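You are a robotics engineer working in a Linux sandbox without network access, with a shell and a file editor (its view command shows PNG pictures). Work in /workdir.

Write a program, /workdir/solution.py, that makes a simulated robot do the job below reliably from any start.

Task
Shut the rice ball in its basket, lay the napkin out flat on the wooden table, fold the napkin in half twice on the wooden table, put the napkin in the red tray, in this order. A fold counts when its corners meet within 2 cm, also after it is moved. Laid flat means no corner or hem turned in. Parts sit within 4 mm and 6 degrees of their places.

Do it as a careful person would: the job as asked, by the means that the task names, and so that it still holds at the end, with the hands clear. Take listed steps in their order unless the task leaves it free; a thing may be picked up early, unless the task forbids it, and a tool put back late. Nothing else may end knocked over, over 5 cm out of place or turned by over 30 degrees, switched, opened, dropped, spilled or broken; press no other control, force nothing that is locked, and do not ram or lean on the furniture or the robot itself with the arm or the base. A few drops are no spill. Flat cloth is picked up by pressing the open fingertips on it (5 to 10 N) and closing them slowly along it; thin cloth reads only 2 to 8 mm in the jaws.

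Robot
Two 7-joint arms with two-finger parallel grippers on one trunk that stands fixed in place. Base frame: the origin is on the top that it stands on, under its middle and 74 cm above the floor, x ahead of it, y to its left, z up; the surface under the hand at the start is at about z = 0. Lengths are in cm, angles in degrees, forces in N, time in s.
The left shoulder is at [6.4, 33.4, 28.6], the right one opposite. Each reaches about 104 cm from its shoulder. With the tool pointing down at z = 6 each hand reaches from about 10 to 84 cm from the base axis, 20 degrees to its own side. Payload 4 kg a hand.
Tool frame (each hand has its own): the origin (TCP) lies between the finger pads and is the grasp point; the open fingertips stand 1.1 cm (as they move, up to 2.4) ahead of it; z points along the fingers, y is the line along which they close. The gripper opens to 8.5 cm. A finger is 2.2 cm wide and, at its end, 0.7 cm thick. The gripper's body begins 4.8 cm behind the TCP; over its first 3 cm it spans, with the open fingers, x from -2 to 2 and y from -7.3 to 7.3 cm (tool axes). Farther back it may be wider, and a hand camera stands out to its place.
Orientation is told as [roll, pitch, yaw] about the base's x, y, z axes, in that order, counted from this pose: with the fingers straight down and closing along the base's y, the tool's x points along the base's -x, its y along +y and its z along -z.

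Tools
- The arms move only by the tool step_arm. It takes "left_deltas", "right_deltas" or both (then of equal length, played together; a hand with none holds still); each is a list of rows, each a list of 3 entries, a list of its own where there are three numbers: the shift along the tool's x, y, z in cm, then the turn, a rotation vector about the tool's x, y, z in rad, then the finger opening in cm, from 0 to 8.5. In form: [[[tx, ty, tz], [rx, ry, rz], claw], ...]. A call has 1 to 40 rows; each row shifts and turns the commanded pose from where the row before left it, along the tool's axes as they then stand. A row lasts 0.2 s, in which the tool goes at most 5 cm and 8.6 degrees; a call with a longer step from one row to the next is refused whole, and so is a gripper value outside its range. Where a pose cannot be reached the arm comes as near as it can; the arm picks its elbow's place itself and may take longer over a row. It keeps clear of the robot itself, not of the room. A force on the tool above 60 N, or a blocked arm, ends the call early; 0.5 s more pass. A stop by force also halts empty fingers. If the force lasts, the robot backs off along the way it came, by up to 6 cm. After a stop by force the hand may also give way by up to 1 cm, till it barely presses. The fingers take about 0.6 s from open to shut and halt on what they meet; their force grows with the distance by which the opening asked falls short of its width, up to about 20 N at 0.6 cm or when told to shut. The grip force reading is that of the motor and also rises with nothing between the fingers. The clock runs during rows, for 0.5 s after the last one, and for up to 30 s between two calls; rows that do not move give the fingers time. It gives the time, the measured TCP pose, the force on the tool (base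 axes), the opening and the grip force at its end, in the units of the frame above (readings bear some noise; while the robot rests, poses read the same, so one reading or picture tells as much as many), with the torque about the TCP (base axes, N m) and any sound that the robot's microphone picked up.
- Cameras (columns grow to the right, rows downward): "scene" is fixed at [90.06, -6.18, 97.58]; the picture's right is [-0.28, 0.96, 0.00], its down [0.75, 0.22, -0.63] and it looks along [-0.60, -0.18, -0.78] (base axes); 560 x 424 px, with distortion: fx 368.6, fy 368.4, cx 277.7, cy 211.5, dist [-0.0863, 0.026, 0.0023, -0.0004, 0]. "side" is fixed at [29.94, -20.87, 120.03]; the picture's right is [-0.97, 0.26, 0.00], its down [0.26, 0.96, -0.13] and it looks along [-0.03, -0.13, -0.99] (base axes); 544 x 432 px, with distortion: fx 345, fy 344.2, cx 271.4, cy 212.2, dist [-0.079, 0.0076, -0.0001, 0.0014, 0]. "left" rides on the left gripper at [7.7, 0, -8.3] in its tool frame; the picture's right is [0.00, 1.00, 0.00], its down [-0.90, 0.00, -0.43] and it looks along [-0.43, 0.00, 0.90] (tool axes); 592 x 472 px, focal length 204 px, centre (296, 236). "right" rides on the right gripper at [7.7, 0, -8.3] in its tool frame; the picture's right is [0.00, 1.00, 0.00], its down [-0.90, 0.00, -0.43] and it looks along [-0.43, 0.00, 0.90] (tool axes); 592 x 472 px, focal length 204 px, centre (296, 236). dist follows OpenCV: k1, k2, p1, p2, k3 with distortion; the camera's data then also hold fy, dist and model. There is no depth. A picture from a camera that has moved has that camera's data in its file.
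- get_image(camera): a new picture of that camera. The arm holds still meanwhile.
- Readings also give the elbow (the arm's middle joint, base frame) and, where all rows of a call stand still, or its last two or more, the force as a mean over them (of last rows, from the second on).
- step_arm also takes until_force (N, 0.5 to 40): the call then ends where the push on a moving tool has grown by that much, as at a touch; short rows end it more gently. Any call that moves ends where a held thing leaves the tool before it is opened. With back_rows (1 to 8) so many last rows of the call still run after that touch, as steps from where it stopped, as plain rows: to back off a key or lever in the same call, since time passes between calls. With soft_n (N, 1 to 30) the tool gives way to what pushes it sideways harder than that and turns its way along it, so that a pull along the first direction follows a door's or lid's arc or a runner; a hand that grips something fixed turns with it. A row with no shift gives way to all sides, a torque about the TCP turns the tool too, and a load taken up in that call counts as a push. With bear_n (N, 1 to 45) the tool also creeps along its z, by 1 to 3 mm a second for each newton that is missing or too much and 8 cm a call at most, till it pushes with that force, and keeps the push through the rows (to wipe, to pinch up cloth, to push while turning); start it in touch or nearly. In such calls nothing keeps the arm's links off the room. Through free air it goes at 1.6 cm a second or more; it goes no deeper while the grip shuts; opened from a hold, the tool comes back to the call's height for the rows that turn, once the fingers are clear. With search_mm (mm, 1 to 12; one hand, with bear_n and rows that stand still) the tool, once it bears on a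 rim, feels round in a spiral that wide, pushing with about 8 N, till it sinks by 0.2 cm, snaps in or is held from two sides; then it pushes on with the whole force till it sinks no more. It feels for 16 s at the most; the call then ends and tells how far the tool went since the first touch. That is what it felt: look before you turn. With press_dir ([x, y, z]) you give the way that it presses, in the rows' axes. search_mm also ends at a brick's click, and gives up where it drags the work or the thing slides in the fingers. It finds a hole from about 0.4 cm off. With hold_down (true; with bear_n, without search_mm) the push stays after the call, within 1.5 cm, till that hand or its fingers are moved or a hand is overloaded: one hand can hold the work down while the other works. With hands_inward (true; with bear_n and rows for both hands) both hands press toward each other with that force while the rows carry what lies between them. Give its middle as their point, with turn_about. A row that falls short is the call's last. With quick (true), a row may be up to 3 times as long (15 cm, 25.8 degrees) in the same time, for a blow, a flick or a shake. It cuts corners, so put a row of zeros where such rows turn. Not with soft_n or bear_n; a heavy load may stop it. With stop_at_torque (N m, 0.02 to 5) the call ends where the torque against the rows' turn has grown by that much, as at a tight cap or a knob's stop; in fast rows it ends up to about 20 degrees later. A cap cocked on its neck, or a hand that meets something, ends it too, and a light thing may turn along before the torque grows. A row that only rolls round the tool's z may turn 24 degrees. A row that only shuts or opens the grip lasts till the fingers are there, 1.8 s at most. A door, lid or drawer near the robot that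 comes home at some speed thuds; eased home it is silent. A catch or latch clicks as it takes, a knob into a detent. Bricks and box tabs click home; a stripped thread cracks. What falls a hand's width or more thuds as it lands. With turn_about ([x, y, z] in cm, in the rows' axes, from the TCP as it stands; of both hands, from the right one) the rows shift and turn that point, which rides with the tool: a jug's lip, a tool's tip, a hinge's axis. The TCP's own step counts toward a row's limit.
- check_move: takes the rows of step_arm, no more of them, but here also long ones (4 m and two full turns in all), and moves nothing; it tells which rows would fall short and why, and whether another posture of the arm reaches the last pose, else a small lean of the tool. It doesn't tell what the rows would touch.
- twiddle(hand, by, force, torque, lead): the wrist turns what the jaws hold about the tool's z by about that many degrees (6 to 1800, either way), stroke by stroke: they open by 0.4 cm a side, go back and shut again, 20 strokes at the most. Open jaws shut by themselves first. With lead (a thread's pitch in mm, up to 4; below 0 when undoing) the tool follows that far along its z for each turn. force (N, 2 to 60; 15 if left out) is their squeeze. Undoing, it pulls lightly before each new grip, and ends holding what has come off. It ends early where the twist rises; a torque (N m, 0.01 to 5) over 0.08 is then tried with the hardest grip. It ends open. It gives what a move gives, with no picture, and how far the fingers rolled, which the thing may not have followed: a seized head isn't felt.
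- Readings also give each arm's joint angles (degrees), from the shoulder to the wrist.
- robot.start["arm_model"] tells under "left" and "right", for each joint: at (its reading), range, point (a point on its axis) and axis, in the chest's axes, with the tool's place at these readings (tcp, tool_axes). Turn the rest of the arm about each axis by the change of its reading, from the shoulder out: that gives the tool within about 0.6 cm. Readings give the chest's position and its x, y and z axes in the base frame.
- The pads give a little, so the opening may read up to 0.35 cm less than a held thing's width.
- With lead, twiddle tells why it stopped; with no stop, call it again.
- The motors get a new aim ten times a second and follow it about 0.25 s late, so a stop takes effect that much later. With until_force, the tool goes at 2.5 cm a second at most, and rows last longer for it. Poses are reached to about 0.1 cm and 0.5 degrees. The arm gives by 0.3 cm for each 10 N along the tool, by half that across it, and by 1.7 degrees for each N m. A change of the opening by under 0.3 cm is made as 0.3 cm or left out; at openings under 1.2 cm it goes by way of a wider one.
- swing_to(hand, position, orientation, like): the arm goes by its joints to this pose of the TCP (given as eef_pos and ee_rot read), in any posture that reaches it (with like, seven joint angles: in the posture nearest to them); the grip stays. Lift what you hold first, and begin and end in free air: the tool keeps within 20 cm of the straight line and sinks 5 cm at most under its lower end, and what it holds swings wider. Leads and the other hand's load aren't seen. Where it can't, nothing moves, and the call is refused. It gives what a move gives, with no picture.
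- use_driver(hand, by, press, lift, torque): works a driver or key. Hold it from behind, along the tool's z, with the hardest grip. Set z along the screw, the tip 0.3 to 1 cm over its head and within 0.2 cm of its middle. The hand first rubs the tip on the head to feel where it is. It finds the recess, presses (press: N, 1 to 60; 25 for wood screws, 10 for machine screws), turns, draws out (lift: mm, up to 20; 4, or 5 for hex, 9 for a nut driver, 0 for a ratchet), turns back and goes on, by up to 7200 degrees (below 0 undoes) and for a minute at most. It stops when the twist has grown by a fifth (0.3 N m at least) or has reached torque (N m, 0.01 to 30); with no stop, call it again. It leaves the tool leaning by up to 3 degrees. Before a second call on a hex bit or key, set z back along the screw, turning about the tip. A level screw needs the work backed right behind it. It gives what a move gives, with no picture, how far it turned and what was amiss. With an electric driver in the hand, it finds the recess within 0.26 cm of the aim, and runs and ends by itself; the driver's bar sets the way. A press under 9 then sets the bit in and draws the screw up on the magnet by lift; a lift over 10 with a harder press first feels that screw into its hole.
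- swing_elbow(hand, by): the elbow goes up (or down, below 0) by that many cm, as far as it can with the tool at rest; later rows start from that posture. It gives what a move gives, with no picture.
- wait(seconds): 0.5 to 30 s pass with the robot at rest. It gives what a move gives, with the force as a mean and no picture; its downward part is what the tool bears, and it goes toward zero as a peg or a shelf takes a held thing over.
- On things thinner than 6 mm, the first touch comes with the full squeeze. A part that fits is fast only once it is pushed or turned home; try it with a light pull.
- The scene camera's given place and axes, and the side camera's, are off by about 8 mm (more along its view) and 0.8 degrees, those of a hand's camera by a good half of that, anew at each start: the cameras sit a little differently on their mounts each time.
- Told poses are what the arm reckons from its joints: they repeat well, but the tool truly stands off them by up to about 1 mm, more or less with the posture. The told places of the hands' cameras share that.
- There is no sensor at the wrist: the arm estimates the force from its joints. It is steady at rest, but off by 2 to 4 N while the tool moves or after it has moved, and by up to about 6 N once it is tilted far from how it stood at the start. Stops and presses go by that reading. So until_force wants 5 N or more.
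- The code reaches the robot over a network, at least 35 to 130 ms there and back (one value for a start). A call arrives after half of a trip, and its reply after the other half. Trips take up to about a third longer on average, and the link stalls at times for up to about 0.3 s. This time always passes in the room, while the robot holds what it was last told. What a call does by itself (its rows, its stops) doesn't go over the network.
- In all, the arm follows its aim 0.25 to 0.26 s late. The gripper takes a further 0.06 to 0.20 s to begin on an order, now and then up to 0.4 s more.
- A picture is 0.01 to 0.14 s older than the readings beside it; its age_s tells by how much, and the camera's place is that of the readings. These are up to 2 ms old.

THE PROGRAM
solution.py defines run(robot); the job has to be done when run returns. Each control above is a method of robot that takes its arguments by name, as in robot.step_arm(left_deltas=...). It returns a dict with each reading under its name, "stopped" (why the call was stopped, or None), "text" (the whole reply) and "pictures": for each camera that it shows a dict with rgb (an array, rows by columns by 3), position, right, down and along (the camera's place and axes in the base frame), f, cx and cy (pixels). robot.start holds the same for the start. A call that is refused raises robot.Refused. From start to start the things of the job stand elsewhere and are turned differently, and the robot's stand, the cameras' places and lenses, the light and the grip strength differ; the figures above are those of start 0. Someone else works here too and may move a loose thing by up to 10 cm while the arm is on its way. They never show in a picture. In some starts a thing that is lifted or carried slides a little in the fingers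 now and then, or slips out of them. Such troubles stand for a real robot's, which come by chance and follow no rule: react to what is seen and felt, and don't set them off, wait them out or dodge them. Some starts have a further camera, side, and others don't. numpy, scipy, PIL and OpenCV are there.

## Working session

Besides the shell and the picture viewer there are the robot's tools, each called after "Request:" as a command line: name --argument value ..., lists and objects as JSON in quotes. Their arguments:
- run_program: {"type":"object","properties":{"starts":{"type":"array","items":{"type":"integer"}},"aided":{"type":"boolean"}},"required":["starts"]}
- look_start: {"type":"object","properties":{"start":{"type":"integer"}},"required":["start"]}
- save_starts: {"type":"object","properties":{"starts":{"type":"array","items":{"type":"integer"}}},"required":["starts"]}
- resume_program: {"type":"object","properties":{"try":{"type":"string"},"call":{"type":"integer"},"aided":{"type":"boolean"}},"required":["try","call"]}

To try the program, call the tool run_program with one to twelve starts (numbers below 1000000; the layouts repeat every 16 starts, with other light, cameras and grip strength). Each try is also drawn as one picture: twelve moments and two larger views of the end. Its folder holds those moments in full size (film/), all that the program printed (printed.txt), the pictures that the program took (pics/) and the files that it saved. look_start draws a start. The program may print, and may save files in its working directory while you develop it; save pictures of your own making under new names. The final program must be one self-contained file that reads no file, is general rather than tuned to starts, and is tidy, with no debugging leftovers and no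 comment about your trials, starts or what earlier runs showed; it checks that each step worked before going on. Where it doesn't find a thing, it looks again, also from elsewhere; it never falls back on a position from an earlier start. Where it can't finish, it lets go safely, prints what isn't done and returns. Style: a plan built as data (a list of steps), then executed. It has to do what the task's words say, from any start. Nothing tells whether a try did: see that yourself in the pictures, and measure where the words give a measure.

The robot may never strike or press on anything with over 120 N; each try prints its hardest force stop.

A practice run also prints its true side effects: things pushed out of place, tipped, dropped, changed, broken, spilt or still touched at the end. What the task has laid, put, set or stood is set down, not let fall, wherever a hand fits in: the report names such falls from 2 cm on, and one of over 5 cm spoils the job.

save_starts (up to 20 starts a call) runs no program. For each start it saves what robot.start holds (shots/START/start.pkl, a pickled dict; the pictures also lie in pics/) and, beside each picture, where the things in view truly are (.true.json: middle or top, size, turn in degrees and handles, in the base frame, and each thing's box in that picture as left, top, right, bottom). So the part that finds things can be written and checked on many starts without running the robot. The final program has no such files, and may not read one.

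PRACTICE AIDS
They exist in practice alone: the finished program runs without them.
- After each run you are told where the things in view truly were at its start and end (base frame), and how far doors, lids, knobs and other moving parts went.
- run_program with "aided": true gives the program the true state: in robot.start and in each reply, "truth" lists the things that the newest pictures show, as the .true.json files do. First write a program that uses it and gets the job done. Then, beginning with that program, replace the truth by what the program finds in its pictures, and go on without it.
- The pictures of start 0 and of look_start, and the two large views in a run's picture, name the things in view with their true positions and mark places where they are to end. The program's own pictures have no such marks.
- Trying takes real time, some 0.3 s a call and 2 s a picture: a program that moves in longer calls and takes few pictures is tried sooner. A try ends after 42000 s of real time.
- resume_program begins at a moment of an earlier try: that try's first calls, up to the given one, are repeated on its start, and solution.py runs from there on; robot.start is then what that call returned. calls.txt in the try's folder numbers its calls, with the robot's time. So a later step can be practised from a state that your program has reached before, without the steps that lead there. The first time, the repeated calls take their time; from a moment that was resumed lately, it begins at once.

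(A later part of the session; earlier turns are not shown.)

```bash
cd /workdir; cat src/36_weave_view.py
```

```text
class Weave:
    """The lattice of blue checks on the napkin's top layer; it maps the table to the cloth and back.

    Cloth coordinates are in cm, the first running roughly along x and the second along y.
    """

    def __init__(self, cloth):
        self.cloth = cloth
        view = cloth.view
        blue = (view.warmth < np.mean(np.percentile(view.warmth[cloth.mask], [10, 50]))) & cloth.mask
        _, _, stats, middles = cv2.connectedComponentsWithStats(view.morph(blue, cv2.MORPH_OPEN, 0.3).astype(np.uint8))
        size = stats[:, cv2.CC_STAT_AREA] * (view.step / CHECK) ** 2
        self.places, self.marks = self.chain(view.place(middles[(size > 0.4) & (size < 1.5)]))

    @staticmethod
    def chain(spots):
        """Numbers the spots from the middle outward, each by its step from a neighbour."""
        steps = (spots[:, None] - spots[None]).reshape(-1, 2) @ [1.0, 1.0j]
        steps = steps[abs(abs(steps) - 2 * CHECK) < 0.5]
        if len(steps) < 8:
            return np.zeros((0, 2)), np.zeros((0, 2))
        first = toward(np.degrees(np.angle((steps ** 4).sum())) / 4)
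        frame = 2 * CHECK * np.array([first, left_of(first)])
        found = {(0, 0): int(np.linalg.norm(spots - spots.mean(0), axis=1).argmin())}
        queue = [(0, 0)]
        for i, k in queue:
            for step in ((1, 0), (0, 1), (-1, 0), (0, -1)):
                cell = (i + step[0], k + step[1])
                off = np.linalg.norm(spots - spots[found[i, k]] - step @ frame, axis=1)
                if cell not in found and off.min() < 0.9 and off.argmin() not in found.values():
                    found[cell] = int(off.argmin())
                    queue.append(cell)
        return spots[list(found.values())], 2 * CHECK * np.array(list(found), float)

    @staticmethod
    def carry(points, source, target):
        """Maps points by the affine map that fits the pairs nearest to each."""
        offset = source[None] - np.atleast_2d(points)[:, None]
        far = (offset ** 2).sum(-1)
        weight = np.exp((far.min(1, keepdims=True) - far) / 18.0) + 1e-4
        design = np.concatenate([np.ones(far.shape + (1,)), offset], -1)
        weighted = (design * weight[..., None]).transpose(0, 2, 1)
        fit = np.linalg.solve(weighted @ design + 1e-6 * np.eye(3), weighted @ target)
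        return fit[:, 0].reshape(np.shape(points))

    def on_table(self, marks):
        return self.carry(marks, self.marks, self.places)

    def on_cloth(self, places):
        return self.carry(places, self.places, self.marks)

    @property
    def whole(self):
        """Whether every row and every column of blue checks shows."""
        return len(self.marks) >= 85 and np.allclose(np.ptp(self.marks, axis=0), NAPKIN - 2 * CHECK)

    @property
    def middle(self):
        """The napkin's middle in cloth coordinates; it lies half a check off the middle of the blue ones."""
        checks = (self.marks.min(0) + self.marks.max(0)) / 2
        seen = np.percentile(self.on_cloth(self.cloth.outline[::3]), [10, 90], axis=0).mean(0)
        return checks - np.where(checks > seen, 1, -1) * CHECK / 2

    def shortfall(self, place):
        """By how much the outline falls short of the napkin's corner that is nearest to the place."""
        middle = self.middle
        way = unit(np.sign(self.on_cloth(place) - middle))
        return NAPKIN / 2 ** 0.5 - ((self.on_cloth(self.cloth.outline) - middle) @ way).max()

    def spread_out(self, within):
        """Whether all of the napkin shows: the blue checks, and every corner and hem around them."""
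        if not self.whole:
            return False
        border = abs(self.on_cloth(self.cloth.outline) - self.middle)
        hems = border[border.min(1) < NAPKIN / 2 - 2.5].max(1)
        log('   SHORT', np.array([self.shortfall(c) for c in self.cloth.quad()]), NAPKIN / 2 - hems.min())  #DEV
        return max(map(self.shortfall, self.cloth.quad())) < within and hems.min() > NAPKIN / 2 - 0.9

    def misfit(self, corner, signs):
        """How far the layers of the folded napkin lie off the top one, whose open corner points along the signs.

        A lower layer may stand out beyond the hems; if it falls short of them, the top one is too large.
        """
        beyond = (self.on_cloth(self.cloth.outline) - corner) * signs
        sections = [beyond[abs(beyond[:, 1 - k] + 3.0) < 2.0, k] for k in (0, 1)]
        if min(map(len, sections)) < 10:
            return np.inf
        log('   MARK peek/far', *[np.array([np.percentile(s, 90), -np.percentile(s, 25) - NAPKIN / 2]) for s in sections])  #DEV
        return np.hypot(*[max(np.percentile(s, 90), -np.percentile(s, 25) - NAPKIN / 2 - 0.3) for s in sections])

    def corner_whole(self, corner, signs):
        """Whether the check at a corner, which points along the signs, has its own colour and no edge running across it."""
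        view, out = self.cloth.view, unit(signs)
        line = corner - np.outer(np.arange(0.85, 1.9, 0.1), out)
        strips = [self.on_table(line + aside * left_of(out)) for aside in np.arange(-0.25, 0.3, 0.1)]
        shade = np.log(view.at(view.light, strips)).mean(0)
        own, twin = view.at(view.warmth, self.on_table(np.array([line[1], corner - 2.5 * CHECK * np.array(signs)])))
        log('   MARK corner', signs, 'hue %.2f steep %.2f' % (own - twin, abs(shade[3:] - shade[:-3]).max()), corner_truth(self.on_table(corner)))  #DEV
        return abs(own - twin) < 0.3 and abs(shade[3:] - shade[:-3]).max() < 0.13

    def middle_line(self, inset):
        """The rear and the front end of the line between two rows of checks that halves the napkin."""
        outline = self.on_cloth(self.cloth.outline[::3])
        across = (np.round(np.percentile(outline[:, 1], [8, 92]).mean() / CHECK - 0.5) + 0.5) * CHECK
        along = outline[abs(outline[:, 1] - across) < 2.5, 0]
        return self.on_table(np.array([[along.min() + inset, across], [along.max() - inset, across]]))


def crease_offset(picture, at, nearest):
    """The step from the jaws' middle to the border between two rows of checks.

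    The checks are read on both sides of the jaws, from nearest outward, so that it
    works over the flat cloth and on a ridge that has been pinched up alike.
    """
    view = TopView(picture, at.tips, 7.0, step=0.05)
    across = unit(at.axes[:2, 1])
    strip = at.tips[:2] - np.outer(np.arange(0.0, 1.2, 0.1), toward(at.yaw))
    waves = 1.0
    for side in (1, -1):
        steps = side * (nearest + np.arange(0.025, 2 * CHECK, 0.05))
        shade = view.at(view.warmth, strip[:, None] + np.outer(steps, across)).mean(0)
        waves = waves * (shade @ np.exp(1j * np.pi * steps / CHECK))
    return across * np.angle(-waves) * CHECK / (2 * np.pi)


def drift(before, after, place, way):
    """How far the checks around a place have been dragged along way between two pictures, up to a check and a half."""
    along, across = np.arange(-2 * CHECK, 2 * CHECK, CHECK / 6), np.arange(-CHECK, CHECK, CHECK / 6)
    patch = place + along[:, None, None] * way + across[:, None] * left_of(way)
    waves = []
    for picture in (before, after):
        view = TopView(picture, place, 5.0, 0.35)
        shade = view.at(view.warmth, patch).mean(1)
        waves.append((shade - shade.mean()) @ np.exp(1j * np.pi * along / CHECK))
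    return 1.0 + wrap(np.angle(waves[1] / waves[0]) * CHECK / np.pi - 1.0, 2 * CHECK)


def highest_edge(pictures, spot, radius):
    """The height of the highest edges around a spot, from two pictures that were taken side by side."""
    heights, misses = np.arange(0.0, 3.3, 0.1), []
    for z in heights:
        views = [TopView(picture, spot, radius, z, 0.07) for picture in pictures]
        first, second = (np.dstack([np.log(view.light), view.warmth]) for view in views)
        change = first - second
        misses.append(cv2.blur(np.linalg.norm(change - np.median(change, axis=(0, 1)), axis=-1), (7, 7)))
    misses = np.array(misses)
    clear = (misses.max(0) > 3.0 * misses.min(0) + 0.04) & (np.linalg.norm(views[0].grid - spot, axis=-1) < radius)
    found = np.sort(heights[misses.argmin(0)][clear])
    return found[-25] if len(found) > 25 else np.inf
```

```bash
cd /workdir; cat src/80_folds.py
```

```text
# ---------------------------------------------------------------- folding the napkin and putting it away

FOLD_LINE = -10.5        # the y at which the folded napkin is to lie
OVERHANG = 2.6           # how far it stands out over the table's edge to be taken
EDGE_ROOM = 1.5          # how far beyond that edge the middle of the fingertips is then
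HOLD = 2.3               # how far in they reach from the side of the once folded napkin, the strip
STACK_HOLD = 3.2         # and from the side of the twice folded napkin
SLANT = 60.0             # how far the fingers lean as they reach in
POINT_BACK = 12.0        # and how far they point back, which keeps the knuckles off the table's edge
WRIST_ROOM = 26.0        # the least distance between a wrist and its shoulder
OVERFOLD = 0.5           # the upper half is laid this much too far, since it draws back afterward

# The second fold: the share of the way gone, how far the fingertips are aside of their line, their height,
# the angle at which the cloth rises toward them, and the hands' kink and twist.
TURN_UP = ((0.02, -0.1, 2.8, 14.0, 0.0, 4.0), (0.16, -0.25, 7.3, 42.0, -10.0, 10.0), (0.33, -0.25, 10.0, 68.0, -22.0, 12.0),
           (0.5, -0.2, 10.5, 92.0, -32.0, 12.0), (0.67, -0.15, 9.7, 112.0, -37.0, 12.0))
TURN_DOWN = ((0.85, -0.1, 6.5, 142.0, -58.0, 5.0), (0.97, 0.0, 2.8, 156.0, -70.0, 0.0), (1.0, 0.0, 1.4, 160.0, -74.0, 0.0))
END_ASIDE = {"left": 0.15, "right": -0.55}

# Into the tray: how far the fingertips are ahead of their first or last place and aside of it, then as above.
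LIFT_OFF = ((-0.5, -0.2, 3.0, 15.0, 0.0), (-5.0, -0.2, 10.0, 45.0, 0.0), (-12.0, -0.2, 16.0, 65.0, -10.0),
            (-16.0, -0.2, 20.5, 75.0, -25.0))
LAY_DOWN = ((-18.5, -0.2, 20.0, 75.0, -57.0), (-17.0, -0.2, 16.5, 75.0, -53.0), (-13.5, -0.2, 13.8, 65.0, -42.0),
            (-7.5, -0.2, 9.0, 48.0, -24.0), (-1.8, -0.3, 4.2, 23.0, 3.0), (0.0, -0.4, 2.3, 15.0, 13.0))
DRAW_OUT = ((0.0, -0.4, 2.6, 15.0, 13.0), (1.2, 3.6, 2.6, 10.0, 13.0), (1.2, 4.8, 6.0, 10.0, 13.0),
            (4.0, 4.8, 12.0, 5.0, 13.0))


def measures(cloth, lengths, widths):
    """Whether the outline is a quadrangle with its sides along x and along y within these ranges."""
    if cloth is None:
        return False
    rear, front = cloth.ends()
    along, across = np.linalg.norm(front - rear, axis=1), [dist(*rear), dist(*front)]
    log('   SIDES', along, np.array(across), 'fill %.3f' % (cloth.area / np.mean(along) / np.mean(across))); mismatch('')  #DEV
    return (lengths[0] < min(along) and max(along) < lengths[1] and widths[0] < min(across) and max(across) < widths[1]
            and 0.93 < cloth.area / np.mean(along) / np.mean(across) < 1.13)


def pinch_middle_line(job, hung):
    """Pinches up both ends of the line that is to be the crease; tells whether both pinches sit on it."""
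    rig, grips = job.rig, {}
    ends = Weave(job.cloth).middle_line(2.0)
    line = heading(ends[1] - ends[0])
    for hand, end in zip(HANDS, ends):
        later = [hung + (-SIDE[hand] * NAPKIN / 2, gone) for gone in (0.0, -NAPKIN * 0.7)]
        grips[hand] = rig.reachable(hand, end, 0.0, rig.pick_yaw(hand, end, line, -line, later))
    if not hover(rig, grips, FINE.opening):
        return False
    for hand in HANDS:
        at = rig.pose(hand)
        offset = crease_offset(rig.picture(hand), at, 0.0)
        log('   HOVER', hand, offset)  #DEV
        grips[hand] = at.shifted(offset).at_height(grips[hand].p[2])
    pinch(rig, grips, FINE)
    errors = [np.linalg.norm(crease_offset(rig.picture(h), rig.pose(h), 1.6)) for h in HANDS]
    log('   ERR', np.array(errors) * 10)  #DEV
    if max(errors) < 0.4 and all(EMPTY < rig.gap(h) < 0.6 for h in HANDS):
        return True
    rig.fingers(HANDS, [3.0])
    rig.rise(HANDS, 4.0)
    aside = toward(line - 90.0)
    stroke(rig, {h: g.tips[:2] + 12.0 * aside for h, g in grips.items()}, 3.0 * aside)
    return False


def fold_once(job):
    """Lifts the napkin by its middle line, so that the halves hang together, and lays it down to the right."""
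    rig, run = job.rig, 24.0
    hung = np.array([job.work_place[0], FOLD_LINE - NAPKIN / 4 + 1.0 + run])
    for _ in range(4):
        if pinch_middle_line(job, hung):
            break
        cloth = job.view_cloth(job.cloth.middle, 46.0, 26.0)
        if cloth is None or cloth.area < 0.9 * NAPKIN ** 2 or len(Weave(cloth).marks) < 70:
            return False
    else:
        return False
    job.folded = True
    pair, height = Pair(rig), (NAPKIN - FINE.opening) / 2 + 2.4
    pair.hang(pair.middle, height, pair.line, pair.width + 0.3)
    pair.sweep([pair.poses(pair.middle + (hung - pair.middle) * share, height, pair.line * (1 - share))
                for share in np.linspace(0.2, 1.0, 5)], 3.0)
    for hand in HANDS:
        rig.raise_elbow(hand)
    rig.wait(1.0)
    pair.lay(-1, run, 0.4, speed=2.2)
    rig.fingers(HANDS, [1.5])
    rig.sweep({h: [rig.pose(h).shifted((0.0, -ahead), up) for ahead, up in ((1.5, 1.5), (3.0, 5.0), (3.0, 12.0))]
               for h in HANDS}, 2.5, gap=2.5)
    stack('strip')  #DEV
    if not measures(view_folded(job, np.array([hung[0], FOLD_LINE])), (33.5, 36.9), (16.0, 18.6)):
        return False
    rear, front = job.cloth.ends()
    job.lengths = np.linalg.norm(front - rear, axis=1)
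    return corner_lies_out(job, front[0], (1, 1)) and corner_lies_out(job, rear[0], (-1, 1))


def corner_lies_out(job, tip, signs):
    """Whether a corner of the strip's top layer is not turned in, or can be brushed out."""
    def shows():
        return corner_shows(job, job.picture_over("right", tip - 8.0 * unit(signs), 22.0, 225.0), tip, signs)

    if shows():
        return True
    brush(job, tip, unit(signs))
    return shows() and bool(view_folded(job, job.cloth.middle))


def view_folded(job, centre):
    """Looks at the folded napkin, and measures the table's edge beside it."""
    cloth = job.view_cloth(centre, 32.0, 25.0, 0.2, yaw=270.0)
    if cloth:
        beside = np.r_[cloth.outline[:, 1].min() - np.arange(1.5, 6.0, 0.2), cloth.outline[:, 1].max() + np.arange(1.5, 6.0, 0.2)]
        job.table = job.table._replace(front=front_edge(cloth.view.picture, job.table, beside))
        log('   MARK edge', job.table.front - TRUTH.get('wooden table', {}).get('top', [0])[0] - 39.85)  #DEV
    return cloth


def sides_of(job):
    """By hand, the rear end of each side of the folded napkin and its front end, even if that overhangs."""
    cloth, sides = job.cloth, {}
    for hand, length, rear, front in zip(HANDS, job.lengths, *cloth.ends()):
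        along, aside = ((cloth.outline - rear) @ way for way in (unit(front - rear), left_of(unit(front - rear))))
        near_front = (abs(aside) < 2.0) & (abs(along - dist(rear, front) + 2.5) < 1.5)
        way = unit(np.median(cloth.outline[near_front], axis=0) - rear) if near_front.any() else unit(front - rear)
        sides[hand] = rear, rear + way * length
    return sides


def slide_to_edge(job):
    """Strokes the strip along its crease, till its front end stands out over the table's edge."""
    for _ in range(4):
        if not measures(job.cloth, (29.0, 36.9), (16.0, 18.8)):
            return False
        (_, hem_front), (rear, front) = sides_of(job).values()
        way, shift = unit(front - rear), job.table.front + OVERHANG - hem_front[0]
        log('   MARK shift', float(shift), hem_front, front)  #DEV
        if not -1.5 < front[0] - hem_front[0] < 3.0:
            return False
        if abs(shift) < 0.4:
            return True
        inside, slack = 1.2 * left_of(way), 0.3 * np.sign(shift)
        stroke(job.rig, {"left": rear + 8.0 * way + inside, "right": front - 7.5 * way + inside}, np.array([shift + slack, 0.0]))
        view_folded(job, np.array([job.table.front + OVERHANG - NAPKIN / 2, job.cloth.middle[1]]))
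    return False


def flank_pose(rig, hand, xy, height, way, rise=0.0, kink=0.0, twist=0.0):
    """Fingertips at xy, slanting in from the hand's side of a strip that runs along way.

    The hand tilts with the cloth as that rises, and is kinked about the cloth's side. The cloth bends freely
    in these ways; twisted much in its own plane, it would buckle and its layers would part.
    """
    arm, side = rig.arms[hand], SIDE[hand]
    turned = heading(way) - side * POINT_BACK
    turn = pose(xy, height, turned, toward(turned - side * 90.0) * SLANT).turn
    for axis, angle in (([*way, 0.0], side * kink), ([0.0, 0.0, 1.0], -side * twist), ([*left_of(way), 0.0], -rise)):
        turn = Rotation.from_rotvec(np.multiply(axis, angle), degrees=True) * turn
    wrist_forward = unit(np.cross(turn.apply([0.0, 0.0, 1.0]), [1.0, 0.0, 0.0]))
    for angle in range(30):
        at = Pose.of(np.r_[xy, height], Rotation.from_rotvec(wrist_forward * angle, degrees=True) * turn)
        at = at._replace(p=at.p - at.axes[:, 2] * SHUT_TIP)
        if dist(arm.elbow(at)[0], arm.shoulder) > WRIST_ROOM:
            break
    return at


class Flanks:
    """Both hands at the sides of the napkin's overhanging end, which they take by its faces."""

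    def __init__(self, job, hold):
        self.rig, self.sides, self.attitude = job.rig, sides_of(job), ()
        self.way = unit(sum(front - rear for rear, front in self.sides.values()))
        self.out = {h: SIDE[h] * left_of(self.way) for h in HANDS}
        self.spots = {h: front - self.way * (front[0] - job.table.front - EDGE_ROOM) - self.out[h] * hold
                      for h, (_, front) in self.sides.items()}

    def follow(self, stations, speed=1.5, **options):
        """Moves through stations: the fingertips' places by hand, their height, and the angles of the flank pose."""
        self.attitude = stations[-1][2:]
        return self.rig.sweep({h: [flank_pose(self.rig, h, spots[h], height, self.way, *angles)
                                   for spots, height, *angles in stations] for h in HANDS}, speed, **options)

    def beside(self, spots, ahead, aside):
        return {h: spot + self.way * ahead + self.out[h] * aside for h, spot in spots.items()}

    def take(self):
        """Closes the jaws on both corners; if that fails, it leaves the hands clear of the cloth."""
        rig = self.rig
        way_in = [(self.beside(self.spots, ahead, aside), -1.3) for ahead, aside in ((1.0, 4.5), (0.0, 2.8), (0.0, -1.0))]
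        if not rig.travel_all({h: flank_pose(rig, h, way_in[0][0][h], 9.0, self.way) for h in HANDS}, gap=6.0):
            return False
        for hand in HANDS:
            rig.tuck_elbow(hand)
        stack('slid'); log('   MARK abs', own())  #DEV
        if self.follow(way_in, 2.0, until_force=10.0):
            rig.fingers(HANDS, np.linspace(5.3, 1.8, 6), {h: np.r_[self.way * 0.2 + self.out[h], 1.3] for h in HANDS})
            rig.fingers(HANDS, [1.2, 0.0, 0.0])
            log('   PINCH', [rig.gap(h) for h in HANDS]); log('   MARK abs', own()); rel(rig, 'held'); stack('held')  #DEV
            if holding(rig, HANDS):
                return True
        self.release()
        return False

    def release(self):
        """Opens the jaws a little and draws them out to the sides."""
        rig = self.rig
        stack('down'); rel(rig, 'down')  #DEV
        spots, height = {h: rig.pose(h).tips[:2] for h in HANDS}, max(rig.pose(h).tips[2] for h in HANDS) + 0.4
        way_out = [(self.beside(spots, 0.0, aside), height + up, *self.attitude)
                   for aside, up in ((0.0, 0.0), (4.0, 0.0), (5.2, 3.0), (5.2, 10.0))]
        self.follow(way_out[:1], 0.3, gap=max(1.7, *rig.asked.values()))
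        self.follow(way_out[1:], 1.2)
        stack('free'); log('   MARK abs', own())  #DEV


def fold_again(job):
    """Takes both overhanging corners of the strip by their faces and turns them over onto the rear corners.

    The lower half may be dragged along on the way, so each hand looks at it before it comes down.
    """
    flanks, before = Flanks(job, HOLD), job.cloth.view.picture
    if not flanks.take():
        view_folded(job, job.cloth.middle)
        return False
    way, rears = flanks.way, {h: rear for h, (rear, _) in flanks.sides.items()}
    goals = {h: rear + way * ((front - flanks.spots[h]) @ way - OVERFOLD) + flanks.out[h] * (END_ASIDE[h] - HOLD)
             for h, (rear, front) in flanks.sides.items()}

    def turn_over(path):
        flanks.follow([(flanks.beside({h: spot + (goals[h] - spot) * share for h, spot in flanks.spots.items()}, 0.0, aside), *rest)
                       for share, aside, *rest in path])

    turn_over(TURN_UP)
    for hand, place in flanks.beside(rears, 7.5, -3.0).items():
        goals[hand] += way * drift(before, job.rig.picture(hand), place, way)
    log('   GOAL', *[np.r_[(goals[h] - rears[h]) @ way, (flanks.sides[h][1] - flanks.spots[h]) @ way + EDGE_ROOM] for h in HANDS])  #DEV
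    turn_over(TURN_DOWN)
    flanks.release()
    job.places["napkin"], job.phase = np.mean(list(goals.values()), axis=0) + way * NAPKIN / 4, -job.phase
    return True


def is_square(cloth):
    """Whether the top layer shows about five by five blue checks in one lattice."""
    marks = Weave(cloth).marks if cloth else []
    log('   SQUARE', len(marks))  #DEV
    return len(marks) >= 18 and np.ptp(marks, axis=0).max() < 11 * CHECK


def lies_square(job):
    """Whether the napkin lies on the table as a square of a quarter of its size."""
    for shift in (0.0, 2.0):
        cloth = job.view_cloth(job.places["napkin"] + (shift, 0.0), 30.0, 22.0, 0.4)
        if measures(cloth, (15.5, 19.2), (15.5, 19.2)) and is_square(cloth):
            return True
    return False


def corners_meet(job, signs, within, floor=0.0):
    """Whether the layers lie on each other at the open corner, which points along the signs, and the top one lies down."""
    weave = Weave(job.cloth)
    low, high = np.percentile(weave.on_cloth(job.cloth.outline), [12, 88], axis=0)
    corner = corner_near(job, np.where(np.array(signs) > 0, high, low))
    misfit, rise = weave.misfit(corner, signs), corner_rise(job, weave.on_table(corner), signs, floor)
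    log('   MEET %.2f %.2f' % (misfit, rise), '%.2f' % np.hypot(1.25 * misfit, rise)); stack('meet')  #DEV
    if V.get('blind'): return blind(job)  #DEV
    return np.hypot(1.25 * misfit, rise) < within


def check_folds(job, signs=(-1, 1)):
    return lies_square(job) and corners_meet(job, signs, 1.85)


def shove(job, side, facing, overhang):
    """Presses the wide open fingertips on the folded napkin, and draws one side to the table's edge, to face forward."""
    rig, turn = job.rig, -heading(facing)
    spot, goal = side - 6.5 * facing, np.array([job.table.front + overhang - 6.5, FOLD_LINE])
    grip = tip_pose(spot, 0.4, rig.pick_yaw("right", spot, -turn, turn, [goal]))
    hover(rig, {"right": grip}, 8.2)
    draw_along(rig, {"right": [grip, tip_pose(goal, 0.4, grip.yaw + turn)]}, 8.2)
    job.places["napkin"] = goal - (NAPKIN / 4 - 6.5, 0.0)
    stack('shoved')  #DEV


def turn_square(job):
    """Turns the folded napkin's open side to the front, and sees that the corners still meet."""
    rear, front = job.cloth.ends()
    job.lengths = [(dist(*rear) + dist(*front)) / 2] * 2
    shove(job, (rear[0] + front[0]) / 2, left_of(unit(front[0] - rear[0])), -1.5)
    job.phase = -left_of(job.phase)
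    return check_folds(job, (1, 1))


def square_to_edge(job):
    """Slides the folded napkin till its open side stands out over the table's edge."""
    for _ in range(5):
        if not measures(view_folded(job, job.places["napkin"]), (13.0, 19.0), (15.5, 19.0)):
            return False
        (_, left), (_, right) = sides_of(job).values()
        side, facing = (left + right) / 2, left_of(unit(right - left))
        log('   MARK side', side - (job.table.front + OVERHANG, FOLD_LINE), heading(facing))  #DEV
        if abs(side[0] - job.table.front - OVERHANG) < 0.4 and abs(side[1] - FOLD_LINE) < 2.0 and abs(heading(facing)) < 3.0:
            return True
        shove(job, side, facing, OVERHANG)
    return False


def bring_tray(job):
    """Slides the tray behind the napkin, which lies at the table's edge."""
    return slide_tray(job, Tray(np.array([job.table.front - 29.0, -2.5]), 0.0), 1.2)


def take_square(job):
    """Takes the folded napkin by its open side, so that its corners are held together; gives the hands, or None."""
    for _ in range(3):
        if not square_to_edge(job):
            break
        flanks = Flanks(job, STACK_HOLD)
        if flanks.take():
            return flanks
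    return None


def put_in_tray(job):
    """Lifts the folded napkin till it hangs, and lays it down in the tray from the rear to the front."""
    flanks = take_square(job)
    if flanks is None:
        return False
    shift = job.tray.middle + flanks.way * (NAPKIN / 4 - 1.0) - np.mean(list(flanks.spots.values()), axis=0)
    there = {h: spot + shift for h, spot in flanks.spots.items()}

    def stations(spots, path):
        return [(flanks.beside(spots, ahead, aside), *rest) for ahead, aside, *rest in path]

    flanks.follow(stations(flanks.spots, LIFT_OFF) + stations(there, LAY_DOWN[:1]), 2.0)
    job.rig.wait(1.0)
    stack('hung'); log('   MARK held', [job.rig.gap(h) for h in HANDS])  #DEV
    flanks.follow(stations(there, LAY_DOWN[1:]))
    stack('down'); log('   MARK abs', own())  #DEV
    flanks.follow(stations(there, DRAW_OUT[:1]), 0.3, gap=1.5)
    flanks.follow(stations(there, DRAW_OUT[1:]), 1.0)
    stack('tray'); log('   MARK abs', own())  #DEV
    return lies_in_tray(job)


def lies_in_tray(job):
    """Whether the napkin lies within the tray's rim, folded as before."""
    for shift, yaw in ((0.0, None), (3.0, 180.0), (-3.0, 270.0)):
        cloth = job.view_cloth(job.tray.middle + (shift, 0.0), 30.0, 22.0, TRAY_FLOOR + 0.3, yaw=yaw, beside_tray=False)
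        if is_square(cloth) and job.tray.covers(Weave(cloth).places, -1.0).all():
            return corners_meet(job, (1, 1), 2.0, TRAY_FLOOR)
    return False


def clear_tray(job):
    """Takes the napkin back to the table, if an attempt that failed has left it on the tray."""
    rig = job.rig
    if job.layings == 0:
        return True
    job.rest("right")
    cloth = job.view_cloth(job.tray.middle - (0.0, 8.0), 44.0, 28.0, 0.5, "left", beside_tray=False)
    job.cloth = None
    if cloth is None or not job.tray.covers(cloth.outline, 1.0).any():
        return True
    off_rim = job.tray.covers(cloth.view.grid, -4.0) | ~job.tray.covers(cloth.view.grid, 4.0)
    spot = cloth.view.grid.reshape(-1, 2)[(cloth.depth * off_rim).argmax()]
    floor = TRAY_FLOOR if job.tray.covers(spot) else 0.0
    grip = {"left": rig.reachable("left", spot, floor + 0.4, rig.free_yaw("left", spot))}
    if hover(rig, grip, DEEP.opening, 6.0) and pinch(rig, grip, DEEP):
        path = ((spot, 34.0), (job.work_place + (0.0, 8.0), 34.0), (job.work_place - (0.0, 12.0), 2.0))
        rig.go("left", *[tip_pose(place, height, grip["left"].yaw) for place, height in path], speed=3.0)
        job.places["napkin"] = job.work_place
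    let_go(rig, ["left"])
    return False
```

```bash
cd /workdir; cat src/70_flatten.py
```

```text
# ---------------------------------------------------------------- laying the napkin out

CORNER_DEPTH = 1.3       # how far inside its tip a corner is taken
HEM_STEP = 9.0           # how far from a corner the crumpled napkin is taken by its hem
KINKED = 1.2             # a corner that falls short by no more than this is bent, but not turned in
HAND_ROOM = 19.0         # the least distance between two hands that hold the cloth and turn

# For a napkin that hangs long, and short: how far the hand has gone and its height, and how far behind it the end then lies.
Trail = namedtuple("Trail", "path behind")
TRAILS = (Trail(((4.5, 35.0), (9.0, 31.0), (25.5, 26.0), (41.5, 14.0), (46.0, 13.0)), 26.0),
          Trail(((4.0, 21.0), (12.0, 15.0), (28.0, 4.0), (32.0, 3.0)), 21.0))


def find_napkin(job):
    """Looks at the napkin from straight above it; it is sought all over if need be."""
    for spot in [job.places["napkin"]] + job.lookouts() if "napkin" in job.places else job.lookouts():
        for _ in range(3):
            spot = np.clip(spot, (12.0, job.table.right + 12.0), (job.table.front - 10.0, 5.0))
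            cloth = job.view_cloth(spot, 46.0 if spot[1] > -45.0 else 38.0, 26.0)
            if cloth is None:
                break
            if dist(cloth.middle, spot) < 7.0:
                return cloth
            spot = cloth.middle
        if cloth:
            return cloth
    raise Failed("the napkin is not to be seen")


def take_corners(job, corners, way):
    """Squeezes each corner, given by its tip and the way into the cloth, between the fingertips.

    That draws in the hem, so each hand gives way toward the other as it closes. The hands
    are set so that they can go on to lay the cloth forward (way 1) or backward.
    """
    rig, aims = job.rig, {}
    for hand, (tip, inward) in corners.items():
        spot, yaw, side = tip + inward * CORNER_DEPTH, heading(inward), SIDE[hand]
        other = corners[OTHER[hand]][0] if len(corners) > 1 else rig.pose(OTHER[hand]).tips[:2]
        if not job.has_room(spot) or dist(spot, other) < HAND_ROOM:
            return False
        path = [job.work_place + (ahead, side * NAPKIN / 2) for ahead in (-22.0, 22.0)]
        yaw = rig.pick_yaw(hand, spot, yaw, wrap(-side * (90.0 + 45.0 * way) - yaw), path)
        aims[hand] = rig.reachable(hand, spot, 0.0, yaw)
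    for within in (1.5, 2.5):
        hover(rig, aims, CORNER.opening, 10.0)
        grips = dict(aims)
        for hand, (tip, _) in corners.items():
            cloth = job.cloth_below(hand)
            corner = cloth and cloth.corner_at(tip, within)
            log('   CORNER', hand, tip, corner and (corner.tip - tip) * 10)  #DEV
            if corner:
                grips[hand] = aims[hand].shifted(corner.tip - tip)
            elif cloth is None or np.linalg.norm(cloth.outline - tip, axis=1).min() > 2.0:
                return False
        left, right = ((grips.get(h) or rig.pose(h)).tips[:2] for h in HANDS)
        give = unit(right - left) * 0.75 * (CORNER_DEPTH + FINGER_WIDTH / 2)
        if pinch(rig, grips, CORNER, {"left": give, "right": -give}):
            return True
        let_go(rig, grips)
    return False


def lay_curtain(job, way):
    """Lets the napkin hang from the hem between the hands and lays it down, forward (way 1) or backward.

    Backward, it is drawn up over the table's front edge, which combs out corners that are turned under.
    """
    pair = Pair(job.rig, left=-45.0 * way, right=45.0 * way)
    end = job.work_place + (way * (NAPKIN / 2 - 1.0), 0.0)
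    run = NAPKIN + 4.5 if way > 0 else job.table.front + 5.0 - end[0]
    pair.hang(end - (way * run, 0.0), NAPKIN + 0.5, -90.0, min(pair.width, 28.0))
    pair.tighten(NAPKIN - 1.8)
    if way > 0:
        pair.lay(way, run)
    else:
        pair.follow(way, ((1.0, 28.0), (13.0, 25.0), (26.0, 16.0), (run - 1.5, 2.5), (run, 0.3)))


def corner_grip(cloth, point):
    """The tip and the way into the cloth at a corner of the outline, true or not."""
    corner = cloth.corner_at(point)
    if corner:
        return corner.tip, unit(corner.u + corner.v)
    near = cloth.mask & (np.linalg.norm(cloth.view.grid - point, axis=-1) < 5.0)
    return point, unit(cloth.view.grid[near].mean(0) - point)


def lift_by_hem(job):
    """Takes the napkin by a hem, a little way from its best corner; gives whether that hem is blue, or None."""
    rig, cloth = job.rig, job.cloth
    line, choices = cloth.outline, []
    for corner in cloth.corners:
        at = np.linalg.norm(line - corner.tip, axis=1).argmin()
        for sense, hem, blue in ((1, corner.u, corner.blue[0]), (-1, corner.v, corner.blue[1])):
            middle, along = fit_line(line[(at + sense * (int(10 * HEM_STEP) + np.arange(-25, 25))) % len(line)])
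            straight = (middle - corner.tip) @ hem - 2 * abs(cross(hem, middle - corner.tip)) + 5 * along @ hem
            inward = left_of(along) * sense
            spot = middle + inward * 1.8
            if job.has_room(spot):
                choices.append((60 * corner.match + straight, spot, inward, blue))
    if not choices:
        free = [spot for spot in cloth.view.grid[cloth.depth > 1.5][::20] if job.has_room(spot)]
        if not free:
            raise Failed("the napkin lies where no hand can take it")
        choices = [(0.0, min(free, key=lambda spot: dist(spot, job.work_place)), toward(90.0), 0)]
    _, spot, inward, blue = max(choices, key=lambda choice: choice[0])
    grip = rig.reachable("right", spot, 0.0, rig.pick_yaw("right", spot, heading(inward)))
    log('   Q', spot, 'blue', blue)  #DEV
    hover(rig, {"right": grip}, DEEP.opening, 6.0)
    return blue if pinch(rig, {"right": grip}, DEEP) else None


def trail_napkin(job, trail):
    """Lets the napkin hang from the right hand and trails it over the table; gives where its end should lie."""
    rig, held = job.rig, job.rig.pose("right")
    job.rest("left")
    arm, start = rig.arms["right"], job.work_place + (-3.0, 15.0)
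    arc = [arm.base + 28.0 * toward(bearing) for bearing in np.arange(arm.bearing(held.p), 10.0, 35.0)]
    places = arc or [held.p[:2]]
    yaws = np.linspace(held.yaw, 180.0, len(places) + 1)
    rig.go("right", held.shifted(z=17.0), *[pose(p, 50.0, yaw) for p, yaw in zip(places, yaws)],
           tip_pose(start, 43.0, 180.0), speed=4.5)
    rig.raise_elbow("right")
    nap('hang')  #DEV
    rig.go("right", *[tip_pose(start - (0.0, gone), height, 180.0) for gone, height in trail.path], speed=3.0)
    job.places["napkin"] = start - (0.0, trail.path[-1][0] - trail.behind / 2)
    return start - (0.0, trail.path[-1][0] - trail.behind)


def untangle(job):
    """Opens a crumpled napkin.

    Hung from a hem near one corner, its lowest point is the opposite corner. Stretched
    between the two and laid down, it shows a third corner, next to the second one.
    """
    rig = job.rig
    blue = lift_by_hem(job)
    if blue is None:
        return
    for trail in TRAILS:
        end = trail_napkin(job, trail)
        if not holding(rig, ["right"]):
            return
        cloth = job.cloth_in(job.picture_over("left", end, 30.0, 90.0), end, 22.0)
        if cloth:
            break
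    else:
        return
    held = rig.pose("right").tips[:2]
    far = max(cloth.outline, key=lambda point: dist(point, held))
    corner = next((c for c in cloth.corners if dist(c.tip, held) > dist(far, held) - 5.0), None)
    way = 1
    if corner and corner.blue[0] != corner.blue[1]:
        hem, other = (corner.u, corner.v) if corner.blue[0] != blue else (corner.v, corner.u)
        way = 1 if hem[0] < other[0] else -1
    log('   A', corner and corner.match, corner and corner.blue, 'way', way)  #DEV
    if not take_corners(job, {"left": corner_grip(cloth, corner.tip if corner else far)}, -way):
        return
    pair, run = Pair(rig, left=0.0), 31.0
    pair.hang(job.work_place + (-way * run / 2, 0.0), 30.0, -90.0, min(pair.width, 36.0))
    pair.tighten(42.0)
    pair.lay(way, run, 1.5)
    let_go(rig, ["right"])
    job.places["napkin"] = job.work_place
    cloth = job.cloth_in(job.picture_over("right", job.work_place - (0.0, 7.0), 38.0), job.work_place, 26.0)
    if cloth is None or not holding(rig, ["left"]):
        return
    held = rig.pose("left").tips[:2]
    free = [c for c in cloth.corners if 22.0 < dist(c.tip, held) < 37.0 and min((held - c.tip) * (way, 1)) > 10.0]
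    log('   D', [(round(c.match, 2), c.blue) for c in free])  #DEV
    if free and take_corners(job, {"right": corner_grip(cloth, free[0].tip)}, -way):
        lay_curtain(job, -way)


def best_hem(job):
    """The side of the outline whose ends look most like true corners, by the hand that is to take each end."""
    cloth, choices = job.cloth, []
    quad, weave = cloth.quad(), Weave(cloth)
    matches = [corner.match if corner else 0.2 for corner in map(cloth.corner_at, quad)]
    if weave.whole:
        matches = [min(max(match, 0.6), 1.2 - 0.6 * weave.shortfall(end)) for match, end in zip(matches, quad)]
    for i in range(4):
        for left, right, combed in ((i, i - 1, False), (i - 1, i, True)):
            length = dist(quad[left], quad[right])
            lengthwise = abs(unit(quad[left] - quad[right])[0])
            free = all(job.has_room(quad[k] + unit(cloth.middle - quad[k]) * CORNER_DEPTH) for k in (left, right))
            if 22.0 < length < NAPKIN + 2.5 and quad[left][1] > quad[right][1] - 12.0 and free:
                worth = 2 * min(matches[left], matches[right]) + matches[left] + matches[right]
                choices.append((worth + 0.15 * min(length, NAPKIN - 0.5) - 0.2 * lengthwise + 0.5 * combed, left, right))
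    log('   HEMS', np.array(matches) * 10, quad, choices and max(choices))  #DEV
    return dict(zip(HANDS, quad[list(max(choices)[1:])])) if choices else None


def lay_again(job, ends):
    """Takes the napkin by the ends of a hem and lays it down anew, so that the rest is brushed out."""
    way = 1 if cross(ends["right"] - ends["left"], job.cloth.middle - ends["left"]) < 0 else -1
    if take_corners(job, {hand: corner_grip(job.cloth, end) for hand, end in ends.items()}, way):
        job.places["napkin"] = job.work_place
        lay_curtain(job, way)


def smooth(job):
    """Draws the open napkin a little way by its front or rear hem, which pulls out ridges and ripples."""
    way = -1 if job.cloth.middle[0] > job.work_place[0] - 1.0 else 1
    left, right = job.cloth.ends()[way > 0]
    ahead = left_of(unit(right - left)) * way
    spots = {"left": left + unit(right - left) * 5.0, "right": right + unit(left - right) * 5.0}
    stroke(job.rig, {hand: spot - 2.8 * ahead for hand, spot in spots.items()}, 3.0 * ahead)
    return True


def brush(job, tip, out):
    """Brushes a corner that is turned in back to its place at tip, with one fingertip of a leaning hand, and presses it."""
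    rig, hand, opening = job.rig, "left" if tip[1] > job.work_place[1] else "right", 6.0
    job.rest(OTHER[hand])
    for lean in range(20, 37, 2):
        end = pose(tip - out, 0.0, rig.pick_yaw(hand, tip, heading(out) + 90.0), lean * out)
        ahead = end.axes[:, 1] * np.sign(end.axes[:2, 1] @ out)
        end = end._replace(p=end.p - end.axes[:, 2] * SHUT_TIP + ahead * (opening / 2 + FINGER_THICKNESS))
        if not rig.arms[hand].cramped(end):
            break
    grip = {hand: end.shifted(-5.5 * out, 0.3)}
    if job.has_room(tip - out) and hover(rig, grip, opening):
        rig.fingers(grip, [opening] * 5, bear_n=4.0 + touch_down(rig, grip, opening)[hand])
        end = end.at_height(rig.pose(hand).p[2] + 0.35)
        rig.go(hand, end.shifted(-5.5 * out), end, speed=1.0)
        rig.go(hand, end.shifted(z=-0.8))
        log('   MARK brushed', hand, tip, lean, own(), rig.force(hand))  #DEV
        rig.rise([hand], 6.0)
    job.rest("left")


def brush_corners(job):
    """Brushes out those corners of the open napkin that are turned in; tells whether there were any."""
    weave = Weave(job.cloth)
    ends = [end for end in job.cloth.quad() if weave.whole and KINKED < weave.shortfall(end) < 3.5]
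    for end in ends:
        tip = weave.on_table(weave.middle + np.sign(weave.on_cloth(end) - weave.middle) * NAPKIN / 2)
        brush(job, tip, unit(tip - job.cloth.middle))
    return bool(ends)


def tidy_up(job):
    """Lets go of the napkin and, if it lies open, smooths it; tells whether it then lies flat."""
    drop_cloth(job.rig)
    find_napkin(job)
    flat_note(job, 0.9)  #DEV
    for least, tidy, within in ((0.9, smooth, 0.9), (0.97, smooth, KINKED), (0.97, brush_corners, KINKED)):
        if job.cloth.area < least * NAPKIN ** 2 or dist(job.cloth.middle, job.work_place) > 7.0 or not tidy(job):
            break
        weave = Weave(find_napkin(job))
        flat_note(job, within)  #DEV
        if job.cloth.area > 0.96 * NAPKIN ** 2 and weave.spread_out(within):
            job.phase = weave.middle
            return True
    return False


def lay_out(job):
    """One more attempt at opening the napkin, by the way that fits how it lies."""
    if job.cloth is None:
        find_napkin(job)
    job.layings += 1
    half_open = job.cloth.area > (0.6 if job.layings % 3 else 0.8) * NAPKIN ** 2
    ends = best_hem(job) if half_open and dist(job.cloth.middle, job.work_place) < 14.0 else None
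    if ends:
        lay_again(job, ends)
    else:
        untangle(job)
    return tidy_up(job)


def corner_near(job, mark):
    """In cloth coordinates, the top layer's corner near a mark; the flat napkin showed how its corners lie to the checks."""
    return mark + wrap(job.phase - mark, 2 * CHECK)


def corner_shows(job, picture, tip, signs, floor=0.0):
    """Whether a close picture shows that a corner of the top layer is not turned in."""
    cloth = job.cloth_in(picture, tip, 12.0, floor + 0.4, beside_tray=not floor, least=12.0)
    weave = cloth and Weave(cloth)
    return bool(weave and len(weave.marks) >= 4 and weave.corner_whole(corner_near(job, weave.on_cloth(tip)), signs))


def corner_rise(job, tip, signs, floor=0.0):
    """Looks closely how high a corner of the top layer stands; infinite if it is turned in."""
    out = unit(signs)
    pictures = [job.picture_over("right", tip + outside * out, 18.0, 225.0) for outside in (-4.5, 1.5)]
    log('   MARK rise', signs, floor, tip, float(highest_edge(pictures, tip - out, 2.4) - floor), corner_truth(tip))  #DEV
    return highest_edge(pictures, tip - out, 2.4) - floor if corner_shows(job, pictures[0], tip, signs, floor) else np.inf


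def turn_flat(job):
    """Turns the flat napkin clockwise by a quarter, with a hand near each of two opposite corners, dodging the tray."""
    rig, weave, ways = job.rig, Weave(job.cloth), {}
    rear, front = weave.on_table(weave.middle + np.array([[-11.0, 11.0], [11.0, -11.0]]))
    middle, line = (rear + front) / 2, heading(front - rear)
    for hand in HANDS:
        shares = np.linspace(0.0, 1.0, 10)
        lines = line + (-135.0 - line) * shares
        spots = [middle + (job.work_place - middle) * share - np.sin(np.pi * share) * np.array([2.0, 4.5])
                 - SIDE[hand] * toward(now) * (dist(rear, front) / 2 + 0.3 * share) for share, now in zip(shares, lines)]
        yaw = rig.pick_yaw(hand, spots[0], line, lines[-1] - line, spots[-1:])
        ways[hand] = [rig.reachable(hand, spot, 0.0, yaw + now - line) for spot, now in zip(spots, lines)]
    if hover(rig, {h: way[0] for h, way in ways.items()}, 8.0):
        draw_along(rig, ways, 8.0)
    job.places["napkin"] = job.work_place


def choose_top_corner(job):
    """The front right corner will end on top; while it stands up, the napkin is turned to bring the next one there."""
    for most in (0.65, 0.65, 0.75, 0.85, 1.05, 1.05, 1.25):
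        weave = Weave(job.cloth)
        if corner_rise(job, weave.on_table(weave.middle + (NAPKIN / 2, -NAPKIN / 2)), (1, -1)) < most:
            break
        turn_flat(job)
        if not tidy_up(job):
            return False
    return True
```

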